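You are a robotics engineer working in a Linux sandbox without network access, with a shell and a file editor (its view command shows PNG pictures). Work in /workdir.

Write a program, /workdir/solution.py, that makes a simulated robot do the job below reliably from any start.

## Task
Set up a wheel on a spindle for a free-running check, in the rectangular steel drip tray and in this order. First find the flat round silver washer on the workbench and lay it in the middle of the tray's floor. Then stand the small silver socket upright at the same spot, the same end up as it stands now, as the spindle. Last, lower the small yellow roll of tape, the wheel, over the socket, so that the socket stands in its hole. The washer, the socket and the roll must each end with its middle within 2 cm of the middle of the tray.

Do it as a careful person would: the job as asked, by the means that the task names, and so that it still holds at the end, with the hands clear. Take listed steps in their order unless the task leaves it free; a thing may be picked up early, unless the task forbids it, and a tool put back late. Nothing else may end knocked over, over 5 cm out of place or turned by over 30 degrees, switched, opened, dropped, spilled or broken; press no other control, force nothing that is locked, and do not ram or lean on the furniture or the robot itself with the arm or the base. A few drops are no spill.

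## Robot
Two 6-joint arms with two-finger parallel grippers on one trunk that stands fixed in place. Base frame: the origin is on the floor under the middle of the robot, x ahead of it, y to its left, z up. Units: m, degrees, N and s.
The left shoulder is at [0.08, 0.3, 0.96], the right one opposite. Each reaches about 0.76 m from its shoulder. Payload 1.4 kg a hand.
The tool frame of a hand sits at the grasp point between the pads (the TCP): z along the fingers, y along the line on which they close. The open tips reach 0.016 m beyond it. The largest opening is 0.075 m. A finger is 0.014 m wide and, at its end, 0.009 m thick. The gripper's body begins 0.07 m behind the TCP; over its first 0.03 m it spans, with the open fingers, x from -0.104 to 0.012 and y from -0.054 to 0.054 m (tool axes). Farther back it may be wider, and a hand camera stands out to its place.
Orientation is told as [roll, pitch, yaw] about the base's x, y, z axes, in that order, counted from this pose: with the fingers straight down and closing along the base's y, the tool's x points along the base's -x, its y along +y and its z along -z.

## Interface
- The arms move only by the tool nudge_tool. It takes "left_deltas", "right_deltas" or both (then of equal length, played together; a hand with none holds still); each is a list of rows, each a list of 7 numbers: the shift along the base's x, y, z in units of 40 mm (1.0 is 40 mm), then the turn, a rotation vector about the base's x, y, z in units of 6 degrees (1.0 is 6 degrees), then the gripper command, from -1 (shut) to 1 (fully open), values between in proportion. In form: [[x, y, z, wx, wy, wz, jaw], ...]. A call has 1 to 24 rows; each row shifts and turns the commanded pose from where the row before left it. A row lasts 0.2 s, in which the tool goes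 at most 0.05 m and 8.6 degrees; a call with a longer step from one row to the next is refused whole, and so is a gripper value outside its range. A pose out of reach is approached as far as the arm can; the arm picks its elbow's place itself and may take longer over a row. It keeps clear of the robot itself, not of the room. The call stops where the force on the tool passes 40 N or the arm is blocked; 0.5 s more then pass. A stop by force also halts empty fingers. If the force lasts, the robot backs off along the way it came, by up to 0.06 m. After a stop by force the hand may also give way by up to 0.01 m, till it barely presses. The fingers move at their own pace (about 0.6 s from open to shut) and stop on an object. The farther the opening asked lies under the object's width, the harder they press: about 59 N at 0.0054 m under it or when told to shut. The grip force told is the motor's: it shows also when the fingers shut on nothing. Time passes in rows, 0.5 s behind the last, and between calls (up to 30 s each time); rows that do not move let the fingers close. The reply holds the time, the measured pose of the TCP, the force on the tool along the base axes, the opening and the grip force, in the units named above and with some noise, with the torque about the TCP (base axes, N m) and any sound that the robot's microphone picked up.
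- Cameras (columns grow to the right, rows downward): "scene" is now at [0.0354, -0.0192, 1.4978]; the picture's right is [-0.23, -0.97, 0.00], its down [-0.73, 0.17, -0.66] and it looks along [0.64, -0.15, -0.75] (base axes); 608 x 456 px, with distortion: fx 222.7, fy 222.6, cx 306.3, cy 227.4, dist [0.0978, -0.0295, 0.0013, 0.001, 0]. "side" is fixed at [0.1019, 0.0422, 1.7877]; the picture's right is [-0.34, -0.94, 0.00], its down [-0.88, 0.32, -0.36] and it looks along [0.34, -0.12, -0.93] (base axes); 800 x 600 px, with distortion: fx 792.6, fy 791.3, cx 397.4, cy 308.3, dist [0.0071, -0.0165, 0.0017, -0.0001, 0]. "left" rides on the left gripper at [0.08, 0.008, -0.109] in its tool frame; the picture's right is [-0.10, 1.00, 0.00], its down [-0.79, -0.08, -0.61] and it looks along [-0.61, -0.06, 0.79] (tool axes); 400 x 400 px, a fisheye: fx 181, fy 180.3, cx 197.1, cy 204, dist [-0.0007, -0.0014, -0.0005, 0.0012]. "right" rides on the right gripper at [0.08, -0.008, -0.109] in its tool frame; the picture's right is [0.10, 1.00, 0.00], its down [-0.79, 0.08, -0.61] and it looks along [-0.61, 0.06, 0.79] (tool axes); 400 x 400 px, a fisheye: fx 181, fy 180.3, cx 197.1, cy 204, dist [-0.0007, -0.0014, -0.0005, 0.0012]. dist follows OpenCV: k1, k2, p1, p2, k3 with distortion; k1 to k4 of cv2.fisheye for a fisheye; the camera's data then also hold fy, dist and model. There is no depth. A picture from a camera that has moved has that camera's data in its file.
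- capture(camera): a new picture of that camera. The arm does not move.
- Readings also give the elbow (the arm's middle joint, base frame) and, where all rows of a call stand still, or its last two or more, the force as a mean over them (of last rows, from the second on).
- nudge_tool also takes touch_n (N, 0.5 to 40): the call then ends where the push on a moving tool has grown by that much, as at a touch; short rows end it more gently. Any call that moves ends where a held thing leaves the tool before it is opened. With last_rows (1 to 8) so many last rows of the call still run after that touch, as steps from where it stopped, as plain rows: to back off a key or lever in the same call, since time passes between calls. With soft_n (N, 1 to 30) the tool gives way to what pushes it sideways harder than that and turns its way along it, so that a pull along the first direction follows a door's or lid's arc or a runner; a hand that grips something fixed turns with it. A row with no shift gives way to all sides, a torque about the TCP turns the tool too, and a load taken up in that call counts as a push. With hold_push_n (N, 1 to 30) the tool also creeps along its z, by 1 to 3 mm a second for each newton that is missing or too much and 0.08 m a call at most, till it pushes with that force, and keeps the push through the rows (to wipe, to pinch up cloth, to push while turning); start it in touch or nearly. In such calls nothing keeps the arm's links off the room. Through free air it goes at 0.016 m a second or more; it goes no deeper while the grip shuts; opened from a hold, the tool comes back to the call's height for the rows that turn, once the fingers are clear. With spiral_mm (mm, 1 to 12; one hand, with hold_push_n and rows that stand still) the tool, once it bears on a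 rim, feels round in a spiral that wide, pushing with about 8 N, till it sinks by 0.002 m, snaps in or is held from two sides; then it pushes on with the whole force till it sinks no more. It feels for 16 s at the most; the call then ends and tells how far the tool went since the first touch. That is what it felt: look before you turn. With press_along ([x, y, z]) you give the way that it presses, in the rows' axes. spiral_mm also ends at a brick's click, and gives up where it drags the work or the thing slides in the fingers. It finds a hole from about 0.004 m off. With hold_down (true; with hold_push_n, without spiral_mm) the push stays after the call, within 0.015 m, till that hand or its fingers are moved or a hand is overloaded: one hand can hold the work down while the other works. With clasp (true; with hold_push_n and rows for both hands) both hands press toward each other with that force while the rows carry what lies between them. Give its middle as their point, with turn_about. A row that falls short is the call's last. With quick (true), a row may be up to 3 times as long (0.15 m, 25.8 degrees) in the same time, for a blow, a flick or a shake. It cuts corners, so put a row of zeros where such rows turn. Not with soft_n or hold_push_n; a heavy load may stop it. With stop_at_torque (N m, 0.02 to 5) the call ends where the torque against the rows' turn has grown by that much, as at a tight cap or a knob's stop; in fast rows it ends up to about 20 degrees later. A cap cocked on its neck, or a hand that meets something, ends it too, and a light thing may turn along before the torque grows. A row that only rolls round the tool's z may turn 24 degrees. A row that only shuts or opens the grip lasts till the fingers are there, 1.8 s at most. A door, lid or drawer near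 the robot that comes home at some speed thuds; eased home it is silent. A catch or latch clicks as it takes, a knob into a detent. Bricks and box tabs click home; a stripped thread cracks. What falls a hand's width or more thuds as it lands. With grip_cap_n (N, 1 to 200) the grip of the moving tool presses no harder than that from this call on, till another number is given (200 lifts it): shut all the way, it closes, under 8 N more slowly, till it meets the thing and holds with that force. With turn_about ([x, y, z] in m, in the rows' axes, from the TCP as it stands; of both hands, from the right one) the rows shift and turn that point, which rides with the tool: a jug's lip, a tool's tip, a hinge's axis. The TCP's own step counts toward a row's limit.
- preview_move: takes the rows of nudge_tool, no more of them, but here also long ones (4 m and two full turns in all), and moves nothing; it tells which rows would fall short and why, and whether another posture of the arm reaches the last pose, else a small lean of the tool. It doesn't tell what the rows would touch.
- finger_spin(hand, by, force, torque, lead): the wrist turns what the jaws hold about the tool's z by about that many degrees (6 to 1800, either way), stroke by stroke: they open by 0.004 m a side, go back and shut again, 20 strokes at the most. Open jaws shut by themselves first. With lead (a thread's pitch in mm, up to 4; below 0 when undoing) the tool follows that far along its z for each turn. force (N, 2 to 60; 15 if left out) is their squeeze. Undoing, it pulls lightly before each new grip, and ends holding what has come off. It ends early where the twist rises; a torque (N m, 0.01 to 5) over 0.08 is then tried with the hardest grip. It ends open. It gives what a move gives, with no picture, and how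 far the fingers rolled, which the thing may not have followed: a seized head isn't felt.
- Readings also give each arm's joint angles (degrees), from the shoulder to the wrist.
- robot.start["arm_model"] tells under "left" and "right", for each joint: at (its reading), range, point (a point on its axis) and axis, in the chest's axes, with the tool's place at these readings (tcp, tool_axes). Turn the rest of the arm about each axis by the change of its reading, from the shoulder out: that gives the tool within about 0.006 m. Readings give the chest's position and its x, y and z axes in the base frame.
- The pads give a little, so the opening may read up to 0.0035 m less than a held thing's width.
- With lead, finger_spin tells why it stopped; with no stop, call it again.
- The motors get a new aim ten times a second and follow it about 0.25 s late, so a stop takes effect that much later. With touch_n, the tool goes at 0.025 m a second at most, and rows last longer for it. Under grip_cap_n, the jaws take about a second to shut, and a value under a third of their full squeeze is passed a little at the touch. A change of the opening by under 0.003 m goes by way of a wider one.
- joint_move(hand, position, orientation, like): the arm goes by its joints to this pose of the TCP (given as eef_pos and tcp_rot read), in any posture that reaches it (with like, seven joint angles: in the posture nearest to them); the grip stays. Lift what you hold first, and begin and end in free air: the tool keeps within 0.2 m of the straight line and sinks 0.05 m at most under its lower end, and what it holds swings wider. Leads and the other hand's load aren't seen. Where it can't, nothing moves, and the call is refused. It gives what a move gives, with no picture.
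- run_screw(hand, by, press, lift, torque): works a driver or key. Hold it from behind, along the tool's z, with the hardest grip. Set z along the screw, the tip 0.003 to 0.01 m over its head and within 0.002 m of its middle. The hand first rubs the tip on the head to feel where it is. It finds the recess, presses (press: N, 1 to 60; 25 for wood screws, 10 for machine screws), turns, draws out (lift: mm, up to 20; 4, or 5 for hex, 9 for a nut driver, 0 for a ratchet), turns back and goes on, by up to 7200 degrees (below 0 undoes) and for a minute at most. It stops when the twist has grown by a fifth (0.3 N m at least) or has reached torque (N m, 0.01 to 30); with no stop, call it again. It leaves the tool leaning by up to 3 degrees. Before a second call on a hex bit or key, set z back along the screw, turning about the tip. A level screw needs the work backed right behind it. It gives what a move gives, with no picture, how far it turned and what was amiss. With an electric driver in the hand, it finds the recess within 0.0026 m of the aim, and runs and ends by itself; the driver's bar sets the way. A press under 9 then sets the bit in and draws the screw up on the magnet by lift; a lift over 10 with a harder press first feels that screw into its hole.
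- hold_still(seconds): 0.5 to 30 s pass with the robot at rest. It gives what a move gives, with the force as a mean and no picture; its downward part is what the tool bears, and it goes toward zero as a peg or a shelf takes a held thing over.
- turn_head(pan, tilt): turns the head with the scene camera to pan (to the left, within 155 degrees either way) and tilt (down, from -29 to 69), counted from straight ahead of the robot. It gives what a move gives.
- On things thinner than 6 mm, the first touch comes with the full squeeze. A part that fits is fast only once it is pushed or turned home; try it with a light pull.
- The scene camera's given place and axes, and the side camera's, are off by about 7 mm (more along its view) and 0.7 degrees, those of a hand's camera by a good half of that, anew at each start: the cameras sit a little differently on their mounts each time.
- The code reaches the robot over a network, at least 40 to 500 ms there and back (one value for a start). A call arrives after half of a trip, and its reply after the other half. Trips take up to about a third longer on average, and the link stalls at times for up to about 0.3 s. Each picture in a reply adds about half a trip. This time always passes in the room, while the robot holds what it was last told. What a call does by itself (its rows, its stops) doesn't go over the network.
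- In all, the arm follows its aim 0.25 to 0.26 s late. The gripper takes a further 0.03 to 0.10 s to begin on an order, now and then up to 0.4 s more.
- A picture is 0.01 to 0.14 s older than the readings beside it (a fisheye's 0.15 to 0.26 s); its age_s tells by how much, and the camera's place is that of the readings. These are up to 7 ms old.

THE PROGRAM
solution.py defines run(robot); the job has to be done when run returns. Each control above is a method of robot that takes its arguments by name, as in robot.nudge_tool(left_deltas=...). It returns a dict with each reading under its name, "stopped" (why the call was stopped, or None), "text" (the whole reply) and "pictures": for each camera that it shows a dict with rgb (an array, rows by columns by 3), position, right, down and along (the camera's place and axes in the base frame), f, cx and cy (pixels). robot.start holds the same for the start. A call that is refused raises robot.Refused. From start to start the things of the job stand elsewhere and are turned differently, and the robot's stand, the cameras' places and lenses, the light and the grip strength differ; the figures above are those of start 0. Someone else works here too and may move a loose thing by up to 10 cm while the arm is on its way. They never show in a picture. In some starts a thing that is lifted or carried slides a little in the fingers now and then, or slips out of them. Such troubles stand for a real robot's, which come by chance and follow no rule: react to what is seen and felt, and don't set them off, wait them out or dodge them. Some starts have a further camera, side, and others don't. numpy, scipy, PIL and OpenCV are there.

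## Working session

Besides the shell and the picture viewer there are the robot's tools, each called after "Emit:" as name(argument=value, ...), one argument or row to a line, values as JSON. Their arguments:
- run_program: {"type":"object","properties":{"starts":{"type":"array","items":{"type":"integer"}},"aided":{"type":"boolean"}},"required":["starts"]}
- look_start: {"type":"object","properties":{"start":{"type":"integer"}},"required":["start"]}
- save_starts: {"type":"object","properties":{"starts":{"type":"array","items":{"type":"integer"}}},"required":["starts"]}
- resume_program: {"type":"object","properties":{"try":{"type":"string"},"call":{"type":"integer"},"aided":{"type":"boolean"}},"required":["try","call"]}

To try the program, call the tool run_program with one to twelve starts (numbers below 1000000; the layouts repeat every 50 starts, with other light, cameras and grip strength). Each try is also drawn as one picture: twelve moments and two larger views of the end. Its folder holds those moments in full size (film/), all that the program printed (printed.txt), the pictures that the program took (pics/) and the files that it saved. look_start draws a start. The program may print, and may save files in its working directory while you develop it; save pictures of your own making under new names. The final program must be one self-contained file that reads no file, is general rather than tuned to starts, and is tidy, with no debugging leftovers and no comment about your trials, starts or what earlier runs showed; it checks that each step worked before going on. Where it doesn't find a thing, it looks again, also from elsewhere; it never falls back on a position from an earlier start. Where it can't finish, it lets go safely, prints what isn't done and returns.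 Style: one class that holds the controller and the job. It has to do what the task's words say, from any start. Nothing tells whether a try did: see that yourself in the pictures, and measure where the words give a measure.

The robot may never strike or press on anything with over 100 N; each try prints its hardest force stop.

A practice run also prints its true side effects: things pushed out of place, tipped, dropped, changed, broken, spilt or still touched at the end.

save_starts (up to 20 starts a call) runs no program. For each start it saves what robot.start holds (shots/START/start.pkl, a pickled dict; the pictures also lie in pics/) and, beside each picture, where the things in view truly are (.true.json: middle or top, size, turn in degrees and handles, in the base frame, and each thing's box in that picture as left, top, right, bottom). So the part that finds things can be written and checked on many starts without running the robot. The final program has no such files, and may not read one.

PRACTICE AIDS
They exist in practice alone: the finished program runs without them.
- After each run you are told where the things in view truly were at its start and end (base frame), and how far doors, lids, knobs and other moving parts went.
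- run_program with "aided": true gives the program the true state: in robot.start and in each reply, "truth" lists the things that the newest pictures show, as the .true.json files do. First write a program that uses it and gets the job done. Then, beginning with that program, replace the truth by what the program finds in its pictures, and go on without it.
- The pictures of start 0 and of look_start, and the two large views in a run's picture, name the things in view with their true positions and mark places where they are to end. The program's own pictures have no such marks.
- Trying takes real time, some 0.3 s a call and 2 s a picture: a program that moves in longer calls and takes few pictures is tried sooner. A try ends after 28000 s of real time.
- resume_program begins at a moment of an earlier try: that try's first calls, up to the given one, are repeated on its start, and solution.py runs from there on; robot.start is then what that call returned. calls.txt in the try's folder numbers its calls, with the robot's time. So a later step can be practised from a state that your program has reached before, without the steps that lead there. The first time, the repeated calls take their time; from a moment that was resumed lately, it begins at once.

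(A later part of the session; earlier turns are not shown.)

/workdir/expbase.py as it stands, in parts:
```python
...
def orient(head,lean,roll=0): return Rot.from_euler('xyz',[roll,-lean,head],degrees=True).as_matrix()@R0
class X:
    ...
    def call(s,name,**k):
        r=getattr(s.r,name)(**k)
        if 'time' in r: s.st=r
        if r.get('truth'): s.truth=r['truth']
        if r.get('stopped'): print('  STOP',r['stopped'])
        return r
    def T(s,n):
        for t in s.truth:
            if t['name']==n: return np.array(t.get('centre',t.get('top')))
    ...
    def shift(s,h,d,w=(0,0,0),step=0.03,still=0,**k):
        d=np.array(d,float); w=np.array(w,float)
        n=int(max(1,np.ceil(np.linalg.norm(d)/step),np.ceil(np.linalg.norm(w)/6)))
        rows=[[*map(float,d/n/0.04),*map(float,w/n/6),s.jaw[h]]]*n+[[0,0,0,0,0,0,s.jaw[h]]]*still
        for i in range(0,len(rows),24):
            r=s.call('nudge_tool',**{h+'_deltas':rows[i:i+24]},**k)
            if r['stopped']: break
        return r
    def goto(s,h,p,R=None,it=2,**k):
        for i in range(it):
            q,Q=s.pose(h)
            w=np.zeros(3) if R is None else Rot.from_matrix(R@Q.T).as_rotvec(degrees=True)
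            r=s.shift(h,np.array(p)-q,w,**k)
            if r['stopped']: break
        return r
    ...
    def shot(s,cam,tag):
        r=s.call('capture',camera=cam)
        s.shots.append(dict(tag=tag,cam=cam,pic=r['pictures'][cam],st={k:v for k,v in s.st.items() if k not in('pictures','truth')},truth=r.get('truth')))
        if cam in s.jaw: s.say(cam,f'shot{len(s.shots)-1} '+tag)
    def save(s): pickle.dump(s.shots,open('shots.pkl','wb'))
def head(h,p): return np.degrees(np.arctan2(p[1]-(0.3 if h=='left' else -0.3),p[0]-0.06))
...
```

View /workdir/v/a.png

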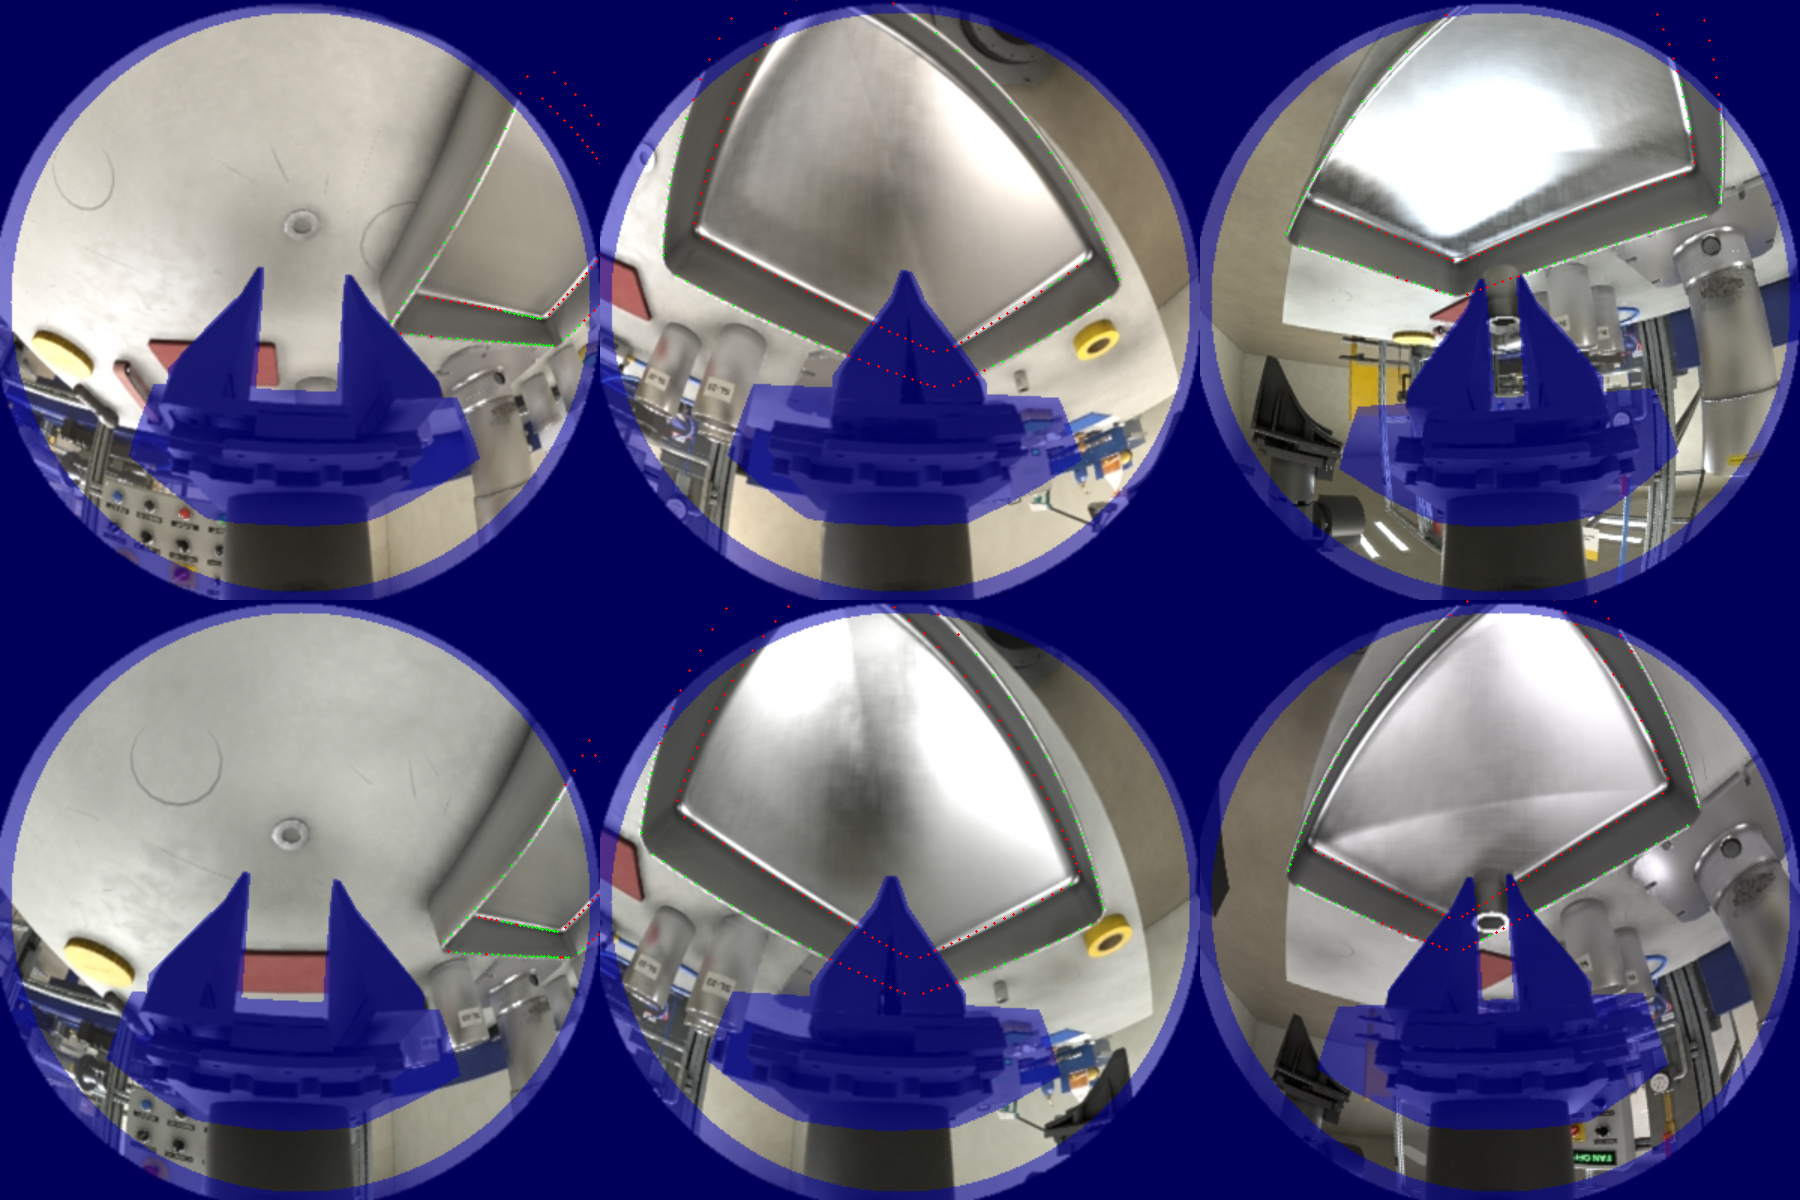

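```bash
cd /workdir; cat > e4.py <<'E'
def run(robot):
    x=X(robot)
    try: go(x)
    finally: x.save()
def go(x):
    C=x.T('drip tray')
    x.call('nudge_tool',right_deltas=[[0,0,1,0,0,0,1]]*3,left_deltas=[[0,0,1,0,0,0,1]]*3)
    h='left'; a=np.radians(head(h,C)); f=np.array([np.cos(a),np.sin(a),0]); l=np.array([-f[1],f[0],0]); u=np.array([0,0,1.])
    R=orient(head(h,C),24)
    x.goto(h,[*C[:2],0.96],R,it=1); x.goto(h,[*C[:2],0.92],R); x.shot(h,'start')
    for name,d in(('lat',l),('fwd',f),('up',u)):
        for k in [1]*4+[-1]*6+[1]*3:
            x.shift(h,d*k*0.002,still=1); x.shot(h,f'{name} {k}')
E
cat expbase.py e4.py > solution.py
```

```text
(no output)
```

Emit:
run_program(
  starts=[19],
  aided=true,
)

```text
start 19: the program ran to its end; ended at 54 s after 83 calls; force stops 0; side effects: none; picture: runs/006_start19/film.png
truly, at the start (base frame, m): washer middle [0.454, -0.307, 0.851], turned -64.0 degrees; drip tray top [0.436, -0.038, 0.854], turned -97.0 degrees; socket middle [0.525, 0.231, 0.864], turned 67.0 degrees; insulating tape middle [0.363, 0.233, 0.859], turned -174.0 degrees; filter bowl middle [0.64, 0.325, 0.91], turned -90.0 degrees; scouring pad middle [0.645, -0.305, 0.855]; drip tray middle [0.436, -0.038, 0.875], turned -97.0 degrees; sponge middle [0.64, 0.47, 0.866]; metal sleeve middle [0.64, -0.085, 0.905], turned -78.0 degrees; metal sleeve middle [0.7, -0.175, 0.905], turned -88.0 degrees; filter bowl middle [0.75, 0.34, 0.91], turned -90.0 degrees; filter housing middle [0.705, 0.115, 0.995], turned -86.0 degrees; dust cap middle [0.67, -0.58, 0.858], turned -90.0 degrees; metal sleeve middle [0.755, -0.09, 0.905], turned -98.0 degrees; steel parts dish middle [0.7, 0.61, 0.871], turned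 -90.0 degrees; belt sander middle [0.769, -0.382, 0.868], turned -90.0 degrees
truly, at the end (base frame, m): washer middle [0.454, -0.307, 0.851], turned -64.0 degrees; drip tray top [0.436, -0.038, 0.854], turned -97.0 degrees; socket middle [0.525, 0.231, 0.864], turned 67.0 degrees; insulating tape middle [0.363, 0.233, 0.859], turned -174.0 degrees; drip tray middle [0.436, -0.038, 0.875], turned -97.0 degrees; metal sleeve middle [0.64, -0.085, 0.905], turned -78.0 degrees; scouring pad middle [0.645, -0.305, 0.855]; metal sleeve middle [0.7, -0.175, 0.905], turned -88.0 degrees; filter housing middle [0.705, 0.115, 0.995], turned -86.0 degrees; metal sleeve middle [0.755, -0.09, 0.905], turned -98.0 degrees; filter bowl middle [0.64, 0.325, 0.91], turned -90.0 degrees; dust cap middle [0.67, -0.58, 0.858], turned -90.0 degrees
3.7, -42.0] F [-4.9, 4.8, -1.1] w 0.0746 0.0
shot15 fwd 1 t 24.6 [0.4386, -0.0399, 0.9168] [0.2, -23.8, -42.0] F [-5.7, 3.7, -2.2] w 0.0746 0.0
shot16 fwd 1 t 25.8 [0.4397, -0.0412, 0.9161] [0.2, -23.8, -41.9] F [-5.7, 4.9, -1.3] w 0.0746 0.1
shot17 fwd 1 t 27.0 [0.4416, -0.0429, 0.9165] [0.2, -23.8, -42.0] F [-5.5, 4.7, -1.4] w 0.0746 0.0
shot18 fwd -1 t 28.2 [0.4411, -0.0421, 0.915] [0.2, -23.7, -41.9] F [2.3, -2.1, 0.5] w 0.0746 0.1
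shot19 fwd -1 t 29.4 [0.4383, -0.0395, 0.9091] [0.2, -22.7, -41.9] F [4.0, -4.2, 0.1] w 0.0746 0.1
shot20 fwd -1 t 30.6 [0.4364, -0.0379, 0.9056] [0.2, -22.3, -42.0] F [5.4, -4.7, 0.5] w 0.0746 0.1
shot21 fwd -1 t 32.0 [0.4347, -0.0368, 0.9067] [0.2, -22.4, -42.0] F [4.9, -6.0, -0.1] w 0.0746 0.1
shot22 fwd -1 t 33.2 [0.4337, -0.036, 0.9065] [0.2, -22.4, -42.0] F [3.6, -4.7, 1.8] w 0.0746 0.0
shot23 fwd -1 t 34.4 [0.4321, -0.0337, 0.9064] [0.2, -22.4, -41.9] F [4.6, -4.8, 0.1] w 0.0746 0.1
shot24 fwd 1 t 35.6 [0.432, -0.0339, 0.9064] [0.2, -22.4, -41.9] F [-1.2, 1.3, -1.6] w 0.0746 0.0
shot25 fwd 1 t 36.8 [0.4346, -0.0362, 0.9121] [0.2, -23.3, -41.9] F [-2.9, 2.3, -1.8] w 0.0746 0.1
shot26 fwd 1 t 38.0 [0.4371, -0.0383, 0.917] [0.2, -23.9, -41.9] F [-5.0, 4.3, -1.6] w 0.0746 0.1
shot27 up 1 t 39.1 [0.4368, -0.0381, 0.9181] [0.2, -23.9, -41.9] F [-4.6, 3.9, -1.4] w 0.0746 0.0
shot28 up 1 t 40.4 [0.4377, -0.0385, 0.92] [0.2, -23.8, -41.9] F [1.4, -0.8, -0.1] w 0.0746 0.0
shot29 up 1 t 41.5 [0.4371, -0.0382, 0.9208] [0.2, -23.6, -41.9] F [-4.6, 4.0, -1.0] w 0.0746 0.1
shot30 up 1 t 42.8 [0.437, -0.0385, 0.9232] [0.2, -23.7, -41.9] F [-4.8, 4.1, -2.6] w 0.0746 0.1
shot31 up -1 t 44.0 [0.4373, -0.0385, 0.9231] [0.2, -23.7, -41.9] F [-0.9, 0.4, 1.1] w 0.0746 0.1
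shot32 up -1 t 45.2 [0.4382, -0.0391, 0.9223] [0.2, -24.0, -41.9] F [1.6, -1.5, 2.2] w 0.0746 0.0
shot33 up -1 t 46.4 [0.4376, -0.0384, 0.9194] [0.2, -23.7, -41.9] F [1.3, -0.1, 1.6] w 0.0746 0.0
shot34 up -1 t 47.6 [0.4373, -0.0386, 0.917] [0.3, -23.7, -42.0] F [1.6, -0.9, 2.2] w 0.0746 0.1
shot35 up -1 t 48.8 [0.4374, -0.0384, 0.9168] [0.3, -23.7, -41.9] F [0.0, -1.3, 1.2] w 0.0746 0.0
shot36 up -1 t 50.0 [0.4382, -0.0393, 0.9148] [0.3, -23.9, -41.9] F [1.5, -2.1, 2.4] w 0.0746 0.0
shot37 up 1 t 51.2 [0.4374, -0.0383, 0.9134] [0.3, -23.6, -41.9] F [-4.3, 4.0, -1.0] w 0.0746 0.2
shot38 up 1 t 52.4 [0.4369, -0.0382, 0.9139] [0.3, -23.5, -41.9] F [-5.0, 4.4, -1.6] w 0.0746 0.0
shot39 up 1 t 53.6 [0.4371, -0.0379, 0.9162] [0.3, -23.5, -41.9] F [-4.4, 4.0, -1.8] w 0.0746 0.1
```

```bash
cd /workdir && ls -la && cat lib.py
```

```text
total 120
drwxr-xr-x  7 agent agent  4096 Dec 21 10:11 .
drwxr-xr-x 22 root  root   4096 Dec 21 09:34 ..
-rw-r--r--  1 agent agent  1601 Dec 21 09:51 e2.py
-rw-r--r--  1 agent agent  1207 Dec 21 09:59 e3.py
-rw-r--r--  1 agent agent   577 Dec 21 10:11 e4.py
-rw-r--r--  1 agent agent  2605 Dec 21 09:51 expbase.py
-rw-r--r--  1 agent agent  2495 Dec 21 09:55 geo.py
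-rw-r--r--  1 agent agent  3268 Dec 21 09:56 lev.py
-rw-r--r--  1 agent agent 11735 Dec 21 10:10 lib.py
-rw-r--r--  1 agent agent   440 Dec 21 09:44 mont.py
drwxr-xr-x  2 agent agent  4096 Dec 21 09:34 pics
drwxr-xr-x  7 agent agent  4096 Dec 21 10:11 runs
drwxr-xr-x 42 agent agent  4096 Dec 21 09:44 shots
-rw-r--r--  1 agent agent   527 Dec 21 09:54 sm.py
-rw-r--r--  1 agent agent  3182 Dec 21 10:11 solution.py
drwxr-xr-x  3 agent agent  4096 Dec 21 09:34 start0
-rw-r--r--  1 agent agent   790 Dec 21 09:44 summ.py
-rw-r--r--  1 agent agent   654 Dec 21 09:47 t1.py
-rw-r--r--  1 agent agent   497 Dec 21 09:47 t2.py
-rw-r--r--  1 agent agent   359 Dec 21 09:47 t3.py
-rw-r--r--  1 agent agent   662 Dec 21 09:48 t4.py
-rw-r--r--  1 agent agent   578 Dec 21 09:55 t5.py
-rw-r--r--  1 agent agent  1678 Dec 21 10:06 t6.py
-rw-r--r--  1 agent agent  1769 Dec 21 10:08 t7.py
-rw-r--r--  1 agent agent   531 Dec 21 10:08 t8.py
-rw-r--r--  1 agent agent  1800 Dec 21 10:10 t9.py
drwxr-xr-x  2 agent agent  4096 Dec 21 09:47 v
-rw-r--r--  1 agent agent   614 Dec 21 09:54 zz.py
import cv2
import numpy as np
from scipy.spatial.transform import Rotation

UP = np.array([0.0, 0.0, 1.0])
FINGERS_DOWN = np.diag([-1.0, 1.0, -1.0])
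BENCH_Z = 0.85
TRAY_HALF, TRAY_CORNER, TRAY_HEIGHT, TRAY_FLOOR = np.array([0.14, 0.10]), 0.015, 0.05, 0.004
PARTS = {"washer": dict(radius=0.012, bore=0.0065, height=0.0025),
         "socket": dict(radius=0.009, bore=0.0062, height=0.028),
         "tape": dict(radius=0.031, bore=0.0175, height=0.019)}


def turn(rotvec):
    return Rotation.from_rotvec(rotvec).as_matrix()


def yaw_matrix(angle):
    return turn(np.asarray(angle, float)[..., None] * UP)


def unit(v):
    return v / (np.linalg.norm(v, axis=-1, keepdims=True) + 1e-12)


def project(view, points):
    """Pixel positions of base-frame points."""
    q = (points - view["position"]) @ view["axes"].T
    x, y, z, k = q[..., 0], q[..., 1], q[..., 2], view["dist"]
    if view["model"] == "fisheye":
        r = np.hypot(x, y) + 1e-9
        t = np.arctan2(r, z)
        s = t * t
        gain = t * (1 + s * (k[0] + s * (k[1] + s * (k[2] + s * k[3])))) / r
        u, v = x * gain, y * gain
    else:
        z = np.maximum(z, 1e-3)
        x, y = x / z, y / z
        s = np.minimum(x * x + y * y, 3.0)
        gain = 1 + s * (k[0] + s * (k[1] + s * k[4]))
        u = x * gain + 2 * k[2] * x * y + k[3] * (s + 2 * x * x)
        v = y * gain + 2 * k[3] * x * y + k[2] * (s + 2 * y * y)
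    return np.stack([view["f"] * u + view["cx"], view["fy"] * v + view["cy"]], -1)


def sample(image, pixels):
    """Bilinear samples of an image at a two-dimensional array of pixels; zero outside it."""
    return cv2.remap(image, pixels.astype(np.float32), None, cv2.INTER_LINEAR)


def make_view(picture, position=None, axes=None):
    view = dict(picture)
    view["axes"] = np.array([picture[k] for k in ("right", "down", "along")]) if axes is None else axes
    view["position"] = np.array(picture["position"] if position is None else position, float)
    rgb = picture["rgb"].astype(np.float32)
    view["grey"] = cv2.cvtColor(rgb, cv2.COLOR_RGB2GRAY)
    warm = np.minimum(rgb[..., 0], rgb[..., 1])
    view["yellow"] = 255 * (warm - rgb[..., 2]) / (warm + 30)
    view["open"] = np.zeros(rgb.shape[:2], np.float32)
    rows, cols = rgb.shape[:2]
    if picture["model"] == "fisheye":
        cv2.circle(view["open"], (cols // 2, rows // 2 + 1), cols // 2 - 7, 1, -1)
    else:
        view["open"][2:-2, 2:-2] = 1
    return view


def edge_field(view, blur, channel="grey", faint=3.0):
    """Edge direction per pixel as a doubled-angle vector, of length near 1 on a clear edge."""
    image = cv2.GaussianBlur(view[channel], (0, 0), 0.7)
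    gx, gy = (cv2.Sobel(image, cv2.CV_32F, i, 1 - i, scale=0.125) for i in (1, 0))
    field = np.dstack([gx * gx - gy * gy, 2 * gx * gy]) * (view["open"] / (gx * gx + gy * gy + faint ** 2))[..., None]
    return cv2.GaussianBlur(field, (0, 0), blur)


def outline_scores(view, field, outline, centres, rotations):
    """How well an outline lies on the picture's edges, for each of many poses."""
    scores = []
    for i in range(0, len(centres), 4000):
        turned = np.swapaxes(rotations[i:i + 4000], 1, 2)
        points = outline["points"] @ turned + centres[i:i + 4000, None]
        pixels = project(view, points)
        t = unit(project(view, points + 1e-3 * outline["along"] @ turned) - pixels)
        f = sample(field, pixels)
        agree = f[..., 0] * (t[..., 1] ** 2 - t[..., 0] ** 2) - f[..., 1] * 2 * t[..., 0] * t[..., 1]
        scores.append(agree @ outline["weight"] / outline["weight"].sum())
    return np.concatenate(scores)


def curve(points, along, out, sign=0, weight=1.0):
    """Edge samples: `sign` says whether the picture gets brighter (1) or darker (-1) toward `out`."""
    n = len(points)
    return dict(points=points, along=np.broadcast_to(along, (n, 3)), out=np.broadcast_to(out, (n, 3)),
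                sign=np.broadcast_to(sign, n), weight=np.broadcast_to(weight, n).astype(float))


def joined(curves):
    return {key: np.concatenate([c[key] for c in curves]) for key in curves[0]}


def tray_outline(eye, spacing=0.01):
    """The rim, and the foot of each inner wall that an eye (in the tray's frame) sees."""
    curves = []
    for out in np.array([[1.0, 0, 0], [0, 1, 0], [-1, 0, 0], [0, -1, 0]]):
        along = np.cross(UP, out)
        reach, span = abs(out[:2]) @ TRAY_HALF, abs(along[:2]) @ TRAY_HALF - TRAY_CORNER
        line = np.linspace(-span, span, int(2 * span / spacing) + 1)[:, None] * along
        inside = eye @ out < reach
        curves.append(curve(line + (reach + RIM[0 if inside else 1]) * out + TRAY_HEIGHT * UP, along,
                            out if inside else -out, 1))
        foot = line + (reach + FOOT[0]) * out + FOOT[1] * UP
        at_rim = foot + (eye - foot) * (TRAY_HEIGHT - FOOT[1]) / max(eye[2] - FOOT[1], 1e-3)
        seen = (np.abs(at_rim[:, :2]) < TRAY_HALF - 0.01).all(1)
        curves.append(curve(foot[seen], along, out + UP, -1, 0.15))
    return joined(curves)
RIM=[-0.0015,0.0]; FOOT=[-0.004,0.008]


def finger_outline(opening):
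    """The silhouette of both fingertips as the hand's camera sees it, in the tool frame."""
    curves = []
    for side in (-1, 1):
        for (a, b), out, count in zip(FINGER_EDGES, ([0, -side, 0], [0, side, 0], [0, 0, 1]), (14, 14, 2)):
            a, b = (np.array([x, side * (opening / 2 + y), z]) for x, y, z in (a, b))
            curves.append(curve(np.linspace(a, b, count), unit(b - a), np.array(out, float), 1, 3.0 if count == 2 else 1.0))
    return joined(curves)
FINGER_EDGES=[[(0.0025,0,0.0158),(-0.0165,0,0.0038)],[(0.0055,0.0035,0.0133),(0.0055,0.0072,-0.0082)],[(0.0045,0.001,0.0168),(0.0045,0.002,0.0168)]]


def match_edges(view, channel, outline, centre, rotation, reach):
    """For each outline sample, the offset (px, along its normal) and strength of the best edge near it."""
    points = outline["points"] @ rotation.T + centre
    pixels = project(view, points)
    along = unit(project(view, points + 1e-3 * outline["along"] @ rotation.T) - pixels)
    normal = along[:, ::-1] * [1, -1]
    outward = project(view, points + 1e-3 * outline["out"] @ rotation.T) - pixels
    normal *= np.where((normal * outward).sum(1) < 0, -1, 1)[:, None]
    steps = np.arange(-reach - 1, reach + 1.01, 0.25)
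    line = pixels[:, None] + steps[:, None] * normal[:, None]
    profile = sum(sample(view[channel], line + k * along[:, None]) for k in (-1, 0, 1)) / 3
    slope, steps = (profile[:, 6:] - profile[:, :-6]) / 1.5, steps[3:-3]
    sign = outline["sign"][:, None]
    slope = np.where(sign == 0, np.abs(slope), slope * sign)
    mid = slope[:, 1:-1]
    peaks = np.where((mid >= slope[:, :-2]) & (mid > slope[:, 2:]), np.maximum(mid, 0), 0)
    best = (np.sqrt(peaks) * np.exp(-0.5 * (steps[1:-1] / reach) ** 2)).argmax(1)
    rows = np.arange(len(best))
    before, peak, after = (slope[rows, best + k] for k in (0, 1, 2))
    offset = steps[best + 1] + 0.125 * np.clip((after - before) / (2 * peak - before - after + 1e-6), -1, 1)
    seen = sample(view["open"], line).min(1) > 0.5
    return pixels + offset[:, None] * normal, normal, offset, peaks[rows, best] * seen, seen


def fit_pose(view, outline_for, centre, rotation, spread, channel="grey", reaches=(4, 3, 2, 2, 1.5, 1.5), start=None, pivot=None, faint=4.0):
    """Refine a rigid pose on the picture's edges. `spread` holds the prior's deviations: shift (3), turn (3)."""
    pivot = centre if pivot is None else pivot
    x = np.zeros(6) if start is None else np.array(start, float)
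    prior = np.diag(np.asarray(spread, float) ** -2.0)

    def posed(x):
        t = turn(x[3:])
        return pivot + t @ (centre - pivot) + x[:3], t @ rotation

    for reach in reaches:
        c, r = posed(x)
        outline = outline_for((view["position"] - c) @ r)
        found, normal, offset, strength, seen = match_edges(view, channel, outline, c, r, reach)
        trust = outline["weight"] * strength ** 2 / (strength ** 2 + faint ** 2)

        def misses(x):
            c, r = posed(x)
            return ((project(view, outline["points"] @ r.T + c) - found) * normal).sum(1)

        jacobian = np.stack([(misses(x + 1e-5 * e) + offset) / 1e-5 for e in np.eye(6)], 1)
        step = np.zeros(6)
        for _ in range(4):
            miss = jacobian @ step - offset
            w = trust / (1 + (miss / (0.35 * reach)) ** 2) ** 2
            information = jacobian.T @ (w[:, None] * jacobian) + prior
            step = np.linalg.solve(information, jacobian.T @ (w * offset) - prior @ x)
        x = x + step
    c, r = posed(x)
    hits = (trust * np.exp(-0.5 * (miss / 0.6) ** 2)).sum()
    return dict(centre=c, rotation=r, x=x, covariance=np.linalg.inv(information), hits=hits,
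                support=hits / max(outline["weight"] @ seen, 1e-6),
                shown=outline["weight"] @ seen / outline["weight"].sum(), miss=miss, w=w, outline=outline, jac=jacobian)


def best_apart(scores, places, count, apart):
    """Indices of the best scores, no two of whose places lie nearer than `apart`."""
    scores, chosen = scores.copy(), []
    while len(chosen) < count and len(scores) and scores.max() > 0:
        chosen.append(scores.argmax())
        scores[np.linalg.norm(places - places[chosen[-1]], axis=1) < apart] = 0
    return chosen


def grid(*axes):
    return np.stack(np.meshgrid(*axes, indexing="ij"), -1).reshape(-1, len(axes))


def search_tray(view):
    """The tray's pose on the bench from a picture that shows all of it, or None."""
    poses = grid(np.arange(0.3, 0.76, 0.012), np.arange(-0.45, 0.45, 0.012), np.radians(np.arange(0, 180, 6)))
    centres = np.c_[poses[:, :2], np.full(len(poses), BENCH_Z)]
    rim = tray_outline(UP, 0.025)
    rim = {key: value[rim["weight"] == 1] for key, value in rim.items()}
    scores = outline_scores(view, edge_field(view, 1.8, faint=8), rim, centres, yaw_matrix(poses[:, 2]))
    fits = [fit_pose(view, tray_outline, centres[i], yaw_matrix(poses[i, 2]), [0.02, 0.02, 0.008, 0.012, 0.012, 0.1])
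            for i in best_apart(scores, poses * [1, 1, 0.15], 8, 0.02)]
    return max(fits, key=lambda fit: fit["hits"])


def hide_hand(view, tcp, axes, opening):
    """Mark the pixels that the camera's own fingers and gripper body cover."""
    shapes = [[(x, side * (opening / 2 + y), z) for x, y, z in part] for side in (-1, 1) for part in FINGER_HULLS]
    for shape in shapes + [BODY_HULL]:
        corners = np.array(shape) @ axes.T + tcp
        edges = np.linspace(corners[:, None], corners[None], 6).reshape(-1, 3)
        cv2.fillConvexPoly(view["open"], cv2.convexHull(np.round(project(view, edges)).astype(np.int32)), 0)
FINGER_HULLS=[[(0.0045,0,0.017),(0.0045,0.003,0.017),(0.0055,0.0072,-0.008),(-0.0165,0,0.0038),(-0.05,0,-0.03)],
              [(0.0055,0.0072,-0.008),(0.0055,0.026,-0.055),(0.0055,0.022,-0.07),(-0.09,0,-0.07),(-0.05,0,-0.03)]]
BODY_HULL=[(x,y,z) for x in (0.012,-0.1) for y in (-0.048,0.048) for z in (-0.067,-0.09)]


def track_tray(view, tcp, centre, rotation, spread):
    """The tray's pose in a hand's picture, starting from a guess that is off by about `spread`."""
    draws = np.random.default_rng(0).normal(size=(6000, 6)) * spread
    turns = turn(draws[:, 3:])
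    outline = tray_outline((view["position"] - centre) @ rotation, 0.02)
    scores = outline_scores(view, edge_field(view, 2.5, faint=8), outline, tcp + turns @ (centre - tcp) + draws[:, :3], turns @ rotation)
    fits = [fit_pose(view, tray_outline, centre, rotation, spread, reaches=(8, 6, 4, 3, 2, 2, 1.5), start=draws[i], pivot=tcp)
            for i in np.argsort(-scores)[:8]]
    return max(fits, key=lambda fit: fit["hits"] - 0.5 * np.sum((fit["x"] / spread) ** 2))
```

```bash
cd /workdir && cat expbase.py geo.py t7.py t9.py e4.py
```

```text
import numpy as np, pickle, time
from scipy.spatial.transform import Rotation as Rot
np.set_printoptions(precision=4,suppress=True,linewidth=200)
R0=np.diag([-1.,1,-1])
def orient(head,lean,roll=0): return Rot.from_euler('xyz',[roll,-lean,head],degrees=True).as_matrix()@R0
class X:
    def __init__(s,robot):
        s.r=robot; s.st=robot.start; s.log=[]; s.jaw={'left':1,'right':1}; s.shots=[]
        s.truth=robot.start.get('truth')
    def call(s,name,**k):
        r=getattr(s.r,name)(**k)
        if 'time' in r: s.st=r
        if r.get('truth'): s.truth=r['truth']
        if r.get('stopped'): print('  STOP',r['stopped'])
        return r
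    def T(s,n):
        for t in s.truth:
            if t['name']==n: return np.array(t.get('centre',t.get('top')))
    def pose(s,h): return np.array(s.st[h+'_eef_pos']),Rot.from_euler('xyz',s.st[h+'_tcp_rot'],degrees=True).as_matrix()@R0
    def shift(s,h,d,w=(0,0,0),step=0.03,still=0,**k):
        d=np.array(d,float); w=np.array(w,float)
        n=int(max(1,np.ceil(np.linalg.norm(d)/step),np.ceil(np.linalg.norm(w)/6)))
        rows=[[*map(float,d/n/0.04),*map(float,w/n/6),s.jaw[h]]]*n+[[0,0,0,0,0,0,s.jaw[h]]]*still
        for i in range(0,len(rows),24):
            r=s.call('nudge_tool',**{h+'_deltas':rows[i:i+24]},**k)
            if r['stopped']: break
        return r
    def goto(s,h,p,R=None,it=2,**k):
        for i in range(it):
            q,Q=s.pose(h)
            w=np.zeros(3) if R is None else Rot.from_matrix(R@Q.T).as_rotvec(degrees=True)
            r=s.shift(h,np.array(p)-q,w,**k)
            if r['stopped']: break
        return r
    def grip(s,h,width,**k):
        s.jaw[h]=float(np.clip(width/0.075*2-1,-1,1)); return s.shift(h,[0,0,0],**k)
    def say(s,h,tag=''):
        t=s.st; print(tag,'t',t['time'],t[h+'_eef_pos'],t[h+'_tcp_rot'],'F',t[h+'_contact_force'],'w',t[h+'_grip_width'],t[h+'_gripper_force'])
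    def shot(s,cam,tag):
        r=s.call('capture',camera=cam)
        s.shots.append(dict(tag=tag,cam=cam,pic=r['pictures'][cam],st={k:v for k,v in s.st.items() if k not in('pictures','truth')},truth=r.get('truth')))
        if cam in s.jaw: s.say(cam,f'shot{len(s.shots)-1} '+tag)
    def save(s): pickle.dump(s.shots,open('shots.pkl','wb'))
def head(h,p): return np.degrees(np.arctan2(p[1]-(0.3 if h=='left' else -0.3),p[0]-0.06))
def need(h,p,z,L=0.5):
    d=np.hypot(p[0]-0.06,p[1]-(0.3 if h=='left' else -0.3))
    for th in range(0,80):
        t=np.radians(th); r=d-0.02+0.044*np.cos(t)-0.2403*np.sin(t); hh=z-0.96+0.044*np.sin(t)+0.2403*np.cos(t)
        if np.hypot(r,hh)<L: return th
    return 99
import numpy as np, cv2, pickle, json
from scipy.spatial.transform import Rotation as Rot
def project(c,P,R=None,pos=None):
    if R is None: R=np.array([c['right'],c['down'],c['along']])
    if pos is None: pos=np.array(c['position'])
    q=(np.asarray(P,float)-pos)@R.T
    d=np.array(c['dist'])
    if c['model']=='fisheye':
        r=np.hypot(q[...,0],q[...,1])+1e-12
        th=np.arctan2(r,q[...,2]); t2=th*th
        td=th*(1+t2*(d[0]+t2*(d[1]+t2*(d[2]+t2*d[3]))))
        x=q[...,0]/r*td; y=q[...,1]/r*td
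    else:
        a=q[...,0]/q[...,2]; b=q[...,1]/q[...,2]; r2=a*a+b*b
        k=1+r2*(d[0]+r2*(d[1]+r2*d[4]))
        x=a*k+2*d[2]*a*b+d[3]*(r2+2*a*a); y=b*k+d[2]*(r2+2*b*b)+2*d[3]*a*b
    return np.stack([c['f']*x+c['cx'],c['fy']*y+c['cy']],-1)
def load(s): return pickle.load(open(f'shots/{s}/start.pkl','rb'))
def truth(s,cam): return json.load(open(f'shots/{s}/pics/000_{cam}.true.json'))['things']
from scipy.optimize import least_squares
def corners(t):
    s=np.array(t['size'])/2; a=np.radians(t['yaw'])
    Rz=Rot.from_euler('z',a).as_matrix()
    return np.array(t['centre'])+np.array([[i,j,k] for i in(-1,1) for j in(-1,1) for k in(-1,1)])*s@Rz.T
def truepose(c,things,verbose=False):
    R0=np.array([c['right'],c['down'],c['along']]); p0=np.array(c['position'])
    ts=[t for t in things if 'box' in t and 'size' in t and len(t['size'])==3 and t.get('tilt',0)==0]
    def res(x):
        R=R0@Rot.from_rotvec(x[:3]).as_matrix().T; o=[]
        for t in ts:
            uv=project(c,corners(t),R,p0+x[3:])
            o+=list(np.r_[uv.min(0),uv.max(0)]-t['box'])
        return np.r_[o,x[3:]*20,x[:3]*2]
    r=least_squares(res,np.zeros(6),loss='soft_l1',f_scale=0.5)
    return r.x,np.median(np.abs(r.fun[:-6])) if ts else 9,len(ts)
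def rrect(a,b,r,z,n=6,m=12):
    P=[]
    cs=[(a-r,b-r,0),(-a+r,b-r,90),(-a+r,-b+r,180),(a-r,-b+r,270)]
    for i,(x,y,a0) in enumerate(cs):
        t=np.radians(a0+np.linspace(0,90,n)); arc=np.c_[x+r*np.cos(t),y+r*np.sin(t)]
        x2,y2,a2=cs[(i+1)%4]; nx=np.array([x2+r*np.cos(np.radians(a2)),y2+r*np.sin(np.radians(a2))])
        P+=list(arc)+list(np.linspace(arc[-1],nx,m+2)[1:-1])
    P=np.array(P); return np.c_[P,np.full(len(P),z)]
def place(P,c,yaw): return P@Rot.from_euler('z',yaw,degrees=True).as_matrix().T+[c[0],c[1],0]
def thing(ts,n):
    for t in ts:
        if t['name']==n: return t
def draw(im,uv,col,k=1,closed=True):
    cv2.polylines(im,[np.round(((uv+.5)*k-.5)*8).astype(np.int32)],closed,col,1,cv2.LINE_AA,3)
from geo import load,truth,draw,thing
import lib; from lib import *
np.set_printoptions(precision=2,suppress=True,linewidth=200)
def toolview(c,st,h):
    T=Rotation.from_euler('xyz',st[h+'_tcp_rot'],degrees=True).as_matrix()@FINGERS_DOWN
    R=np.array([c['right'],c['down'],c['along']])@T; p=T.T@(c['position']-st[h+'_eef_pos'])
    return make_view(c,p,R)
def fingers(v,w):
    o=finger_outline(w); g=np.arange(-0.012,0.0121,0.001)
    ray=unit(np.array([0,0,.016])-v['position']); e1=np.array([0,1,0.]); e2=np.cross(ray,e1)
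    C=np.array([a*e1+b*e2+c*ray for a in g for b in g for c in(-.006,-.003,0,.003,.006)])
    px=project(v,o['points']+C[:,None]); ox=project(v,o['points']+C[:,None]+0.002*o['out']); ix=2*px-ox
    lg=np.log(v['grey']+10); sc=np.minimum(sample(lg,ox)-sample(lg,ix),0.6)@o['weight']
    b=C[sc.argmax()]
    return fit_pose(v,lambda e:o,np.zeros(3),np.eye(3),[.004]*3+[1e-5]*3,start=np.r_[b,0,0,0],reaches=(3,2,1.5,1.5),faint=10)
if __name__=='__main__':
  X=[];M=[];ims=[];S=[]
  for s in range(40):
    d=load(s)
    for h in('left','right'):
        v=toolview(d['pictures'][h],d,h); f=fingers(v,d[h+'_grip_width'])
        X.append(f['centre']*1e3); M.append(np.where(f['w']>.3,f['miss'],np.nan)); S.append(f['support'])
        if len(ims)<6:
            im=cv2.resize(v['rgb'],None,fx=4,fy=4,interpolation=cv2.INTER_CUBIC)
            for p in project(v,f['outline']['points']+f['centre']): cv2.circle(im,tuple(np.round((p+.5)*4-.5).astype(int)),1,(255,0,0),-1)
            ims.append(im[660:940,500:1060])
  X=np.array(X); print('mean',X.mean(0),'sd',X.std(0),X[::2].mean(0),X[1::2].mean(0)); print(np.nanmean(M,0).reshape(2,-1)); print(np.sort(S))
  cv2.imwrite('v/a.png',np.vstack([np.hstack(ims[:3]),np.hstack(ims[3:])])[...,::-1])
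from geo import load,truth,draw,thing
import lib,time,sys,pickle; from lib import *
from t7 import toolview,fingers
np.set_printoptions(precision=1,suppress=True,linewidth=200,sign=' ',floatmode='fixed')
ims=[]
for run in sys.argv[1:]:
  sh=pickle.load(open(f'runs/{run}/shots.pkl','rb')); off={}
  for i,s in enumerate(sh):
    h=s['cam']
    if h not in('left','right'): continue
    st=s['st']; c=s['pic']
    if h not in off or (s['tag'].endswith(' low') and 'tray' not in s['tag']):
        f=fingers(toolview(c,st,h),st[h+'_grip_width']); print('fingers',h,f['centre']*1e3,round(f['support'],2),st[h+'_grip_width'])
        off.setdefault(h,f['centre'])
    T=Rotation.from_euler('xyz',st[h+'_tcp_rot'],degrees=True).as_matrix()@FINGERS_DOWN; p=np.array(st[h+'_eef_pos'])
    v=make_view(c,c['position']-T@off[h]); hide_hand(v,p,T,st[h+'_grip_width'])
    t=thing(s['truth'],'drip tray') or t; C=np.r_[t.get('top',t.get('centre'))[:2],.85]
    t0=time.time(); f=track_tray(v,p,C,yaw_matrix(np.radians(t['yaw'])),np.array([.008,.008,.005,.06,.06,.06]))
    sd=np.sqrt(np.diag(f['covariance']))*.5
    print(f"{i:2d} {s['tag']:17s} tool",-np.degrees(T.T@f['x'][3:]),'tcp err',-f['x'][:3]*1e3,'sd',sd[:3]*1e3,np.degrees(sd[3:]),f"sup {f['support']:.2f} shown {f['shown']:.2f} {time.time()-t0:.1f}s")
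    if i in(1,7,20):
        im=cv2.resize((v['rgb']*(0.5+0.5*v['open'][...,None])+np.array([0,0,90])*(1-v['open'][...,None])).clip(0,255).astype(np.uint8),None,fx=1.5,fy=1.5)
        for q,w in zip(project(v,f['outline']['points']@f['rotation'].T+f['centre']),f['w']/f['outline']['weight']): cv2.circle(im,tuple(np.round((q+.5)*1.5-.5).astype(int)),1,(0,255,0) if w>.4 else (255,0,0),-1)
        ims.append(im)
cv2.imwrite('v/a.png',np.vstack([np.hstack(ims[:3]),np.hstack(ims[3:6])])[...,::-1])
def run(robot):
    x=X(robot)
    try: go(x)
    finally: x.save()
def go(x):
    C=x.T('drip tray')
    x.call('nudge_tool',right_deltas=[[0,0,1,0,0,0,1]]*3,left_deltas=[[0,0,1,0,0,0,1]]*3)
    h='left'; a=np.radians(head(h,C)); f=np.array([np.cos(a),np.sin(a),0]); l=np.array([-f[1],f[0],0]); u=np.array([0,0,1.])
    R=orient(head(h,C),24)
    x.goto(h,[*C[:2],0.96],R,it=1); x.goto(h,[*C[:2],0.92],R); x.shot(h,'start')
    for name,d in(('lat',l),('fwd',f),('up',u)):
        for k in [1]*4+[-1]*6+[1]*3:
            x.shift(h,d*k*0.002,still=1); x.shot(h,f'{name} {k}')
```

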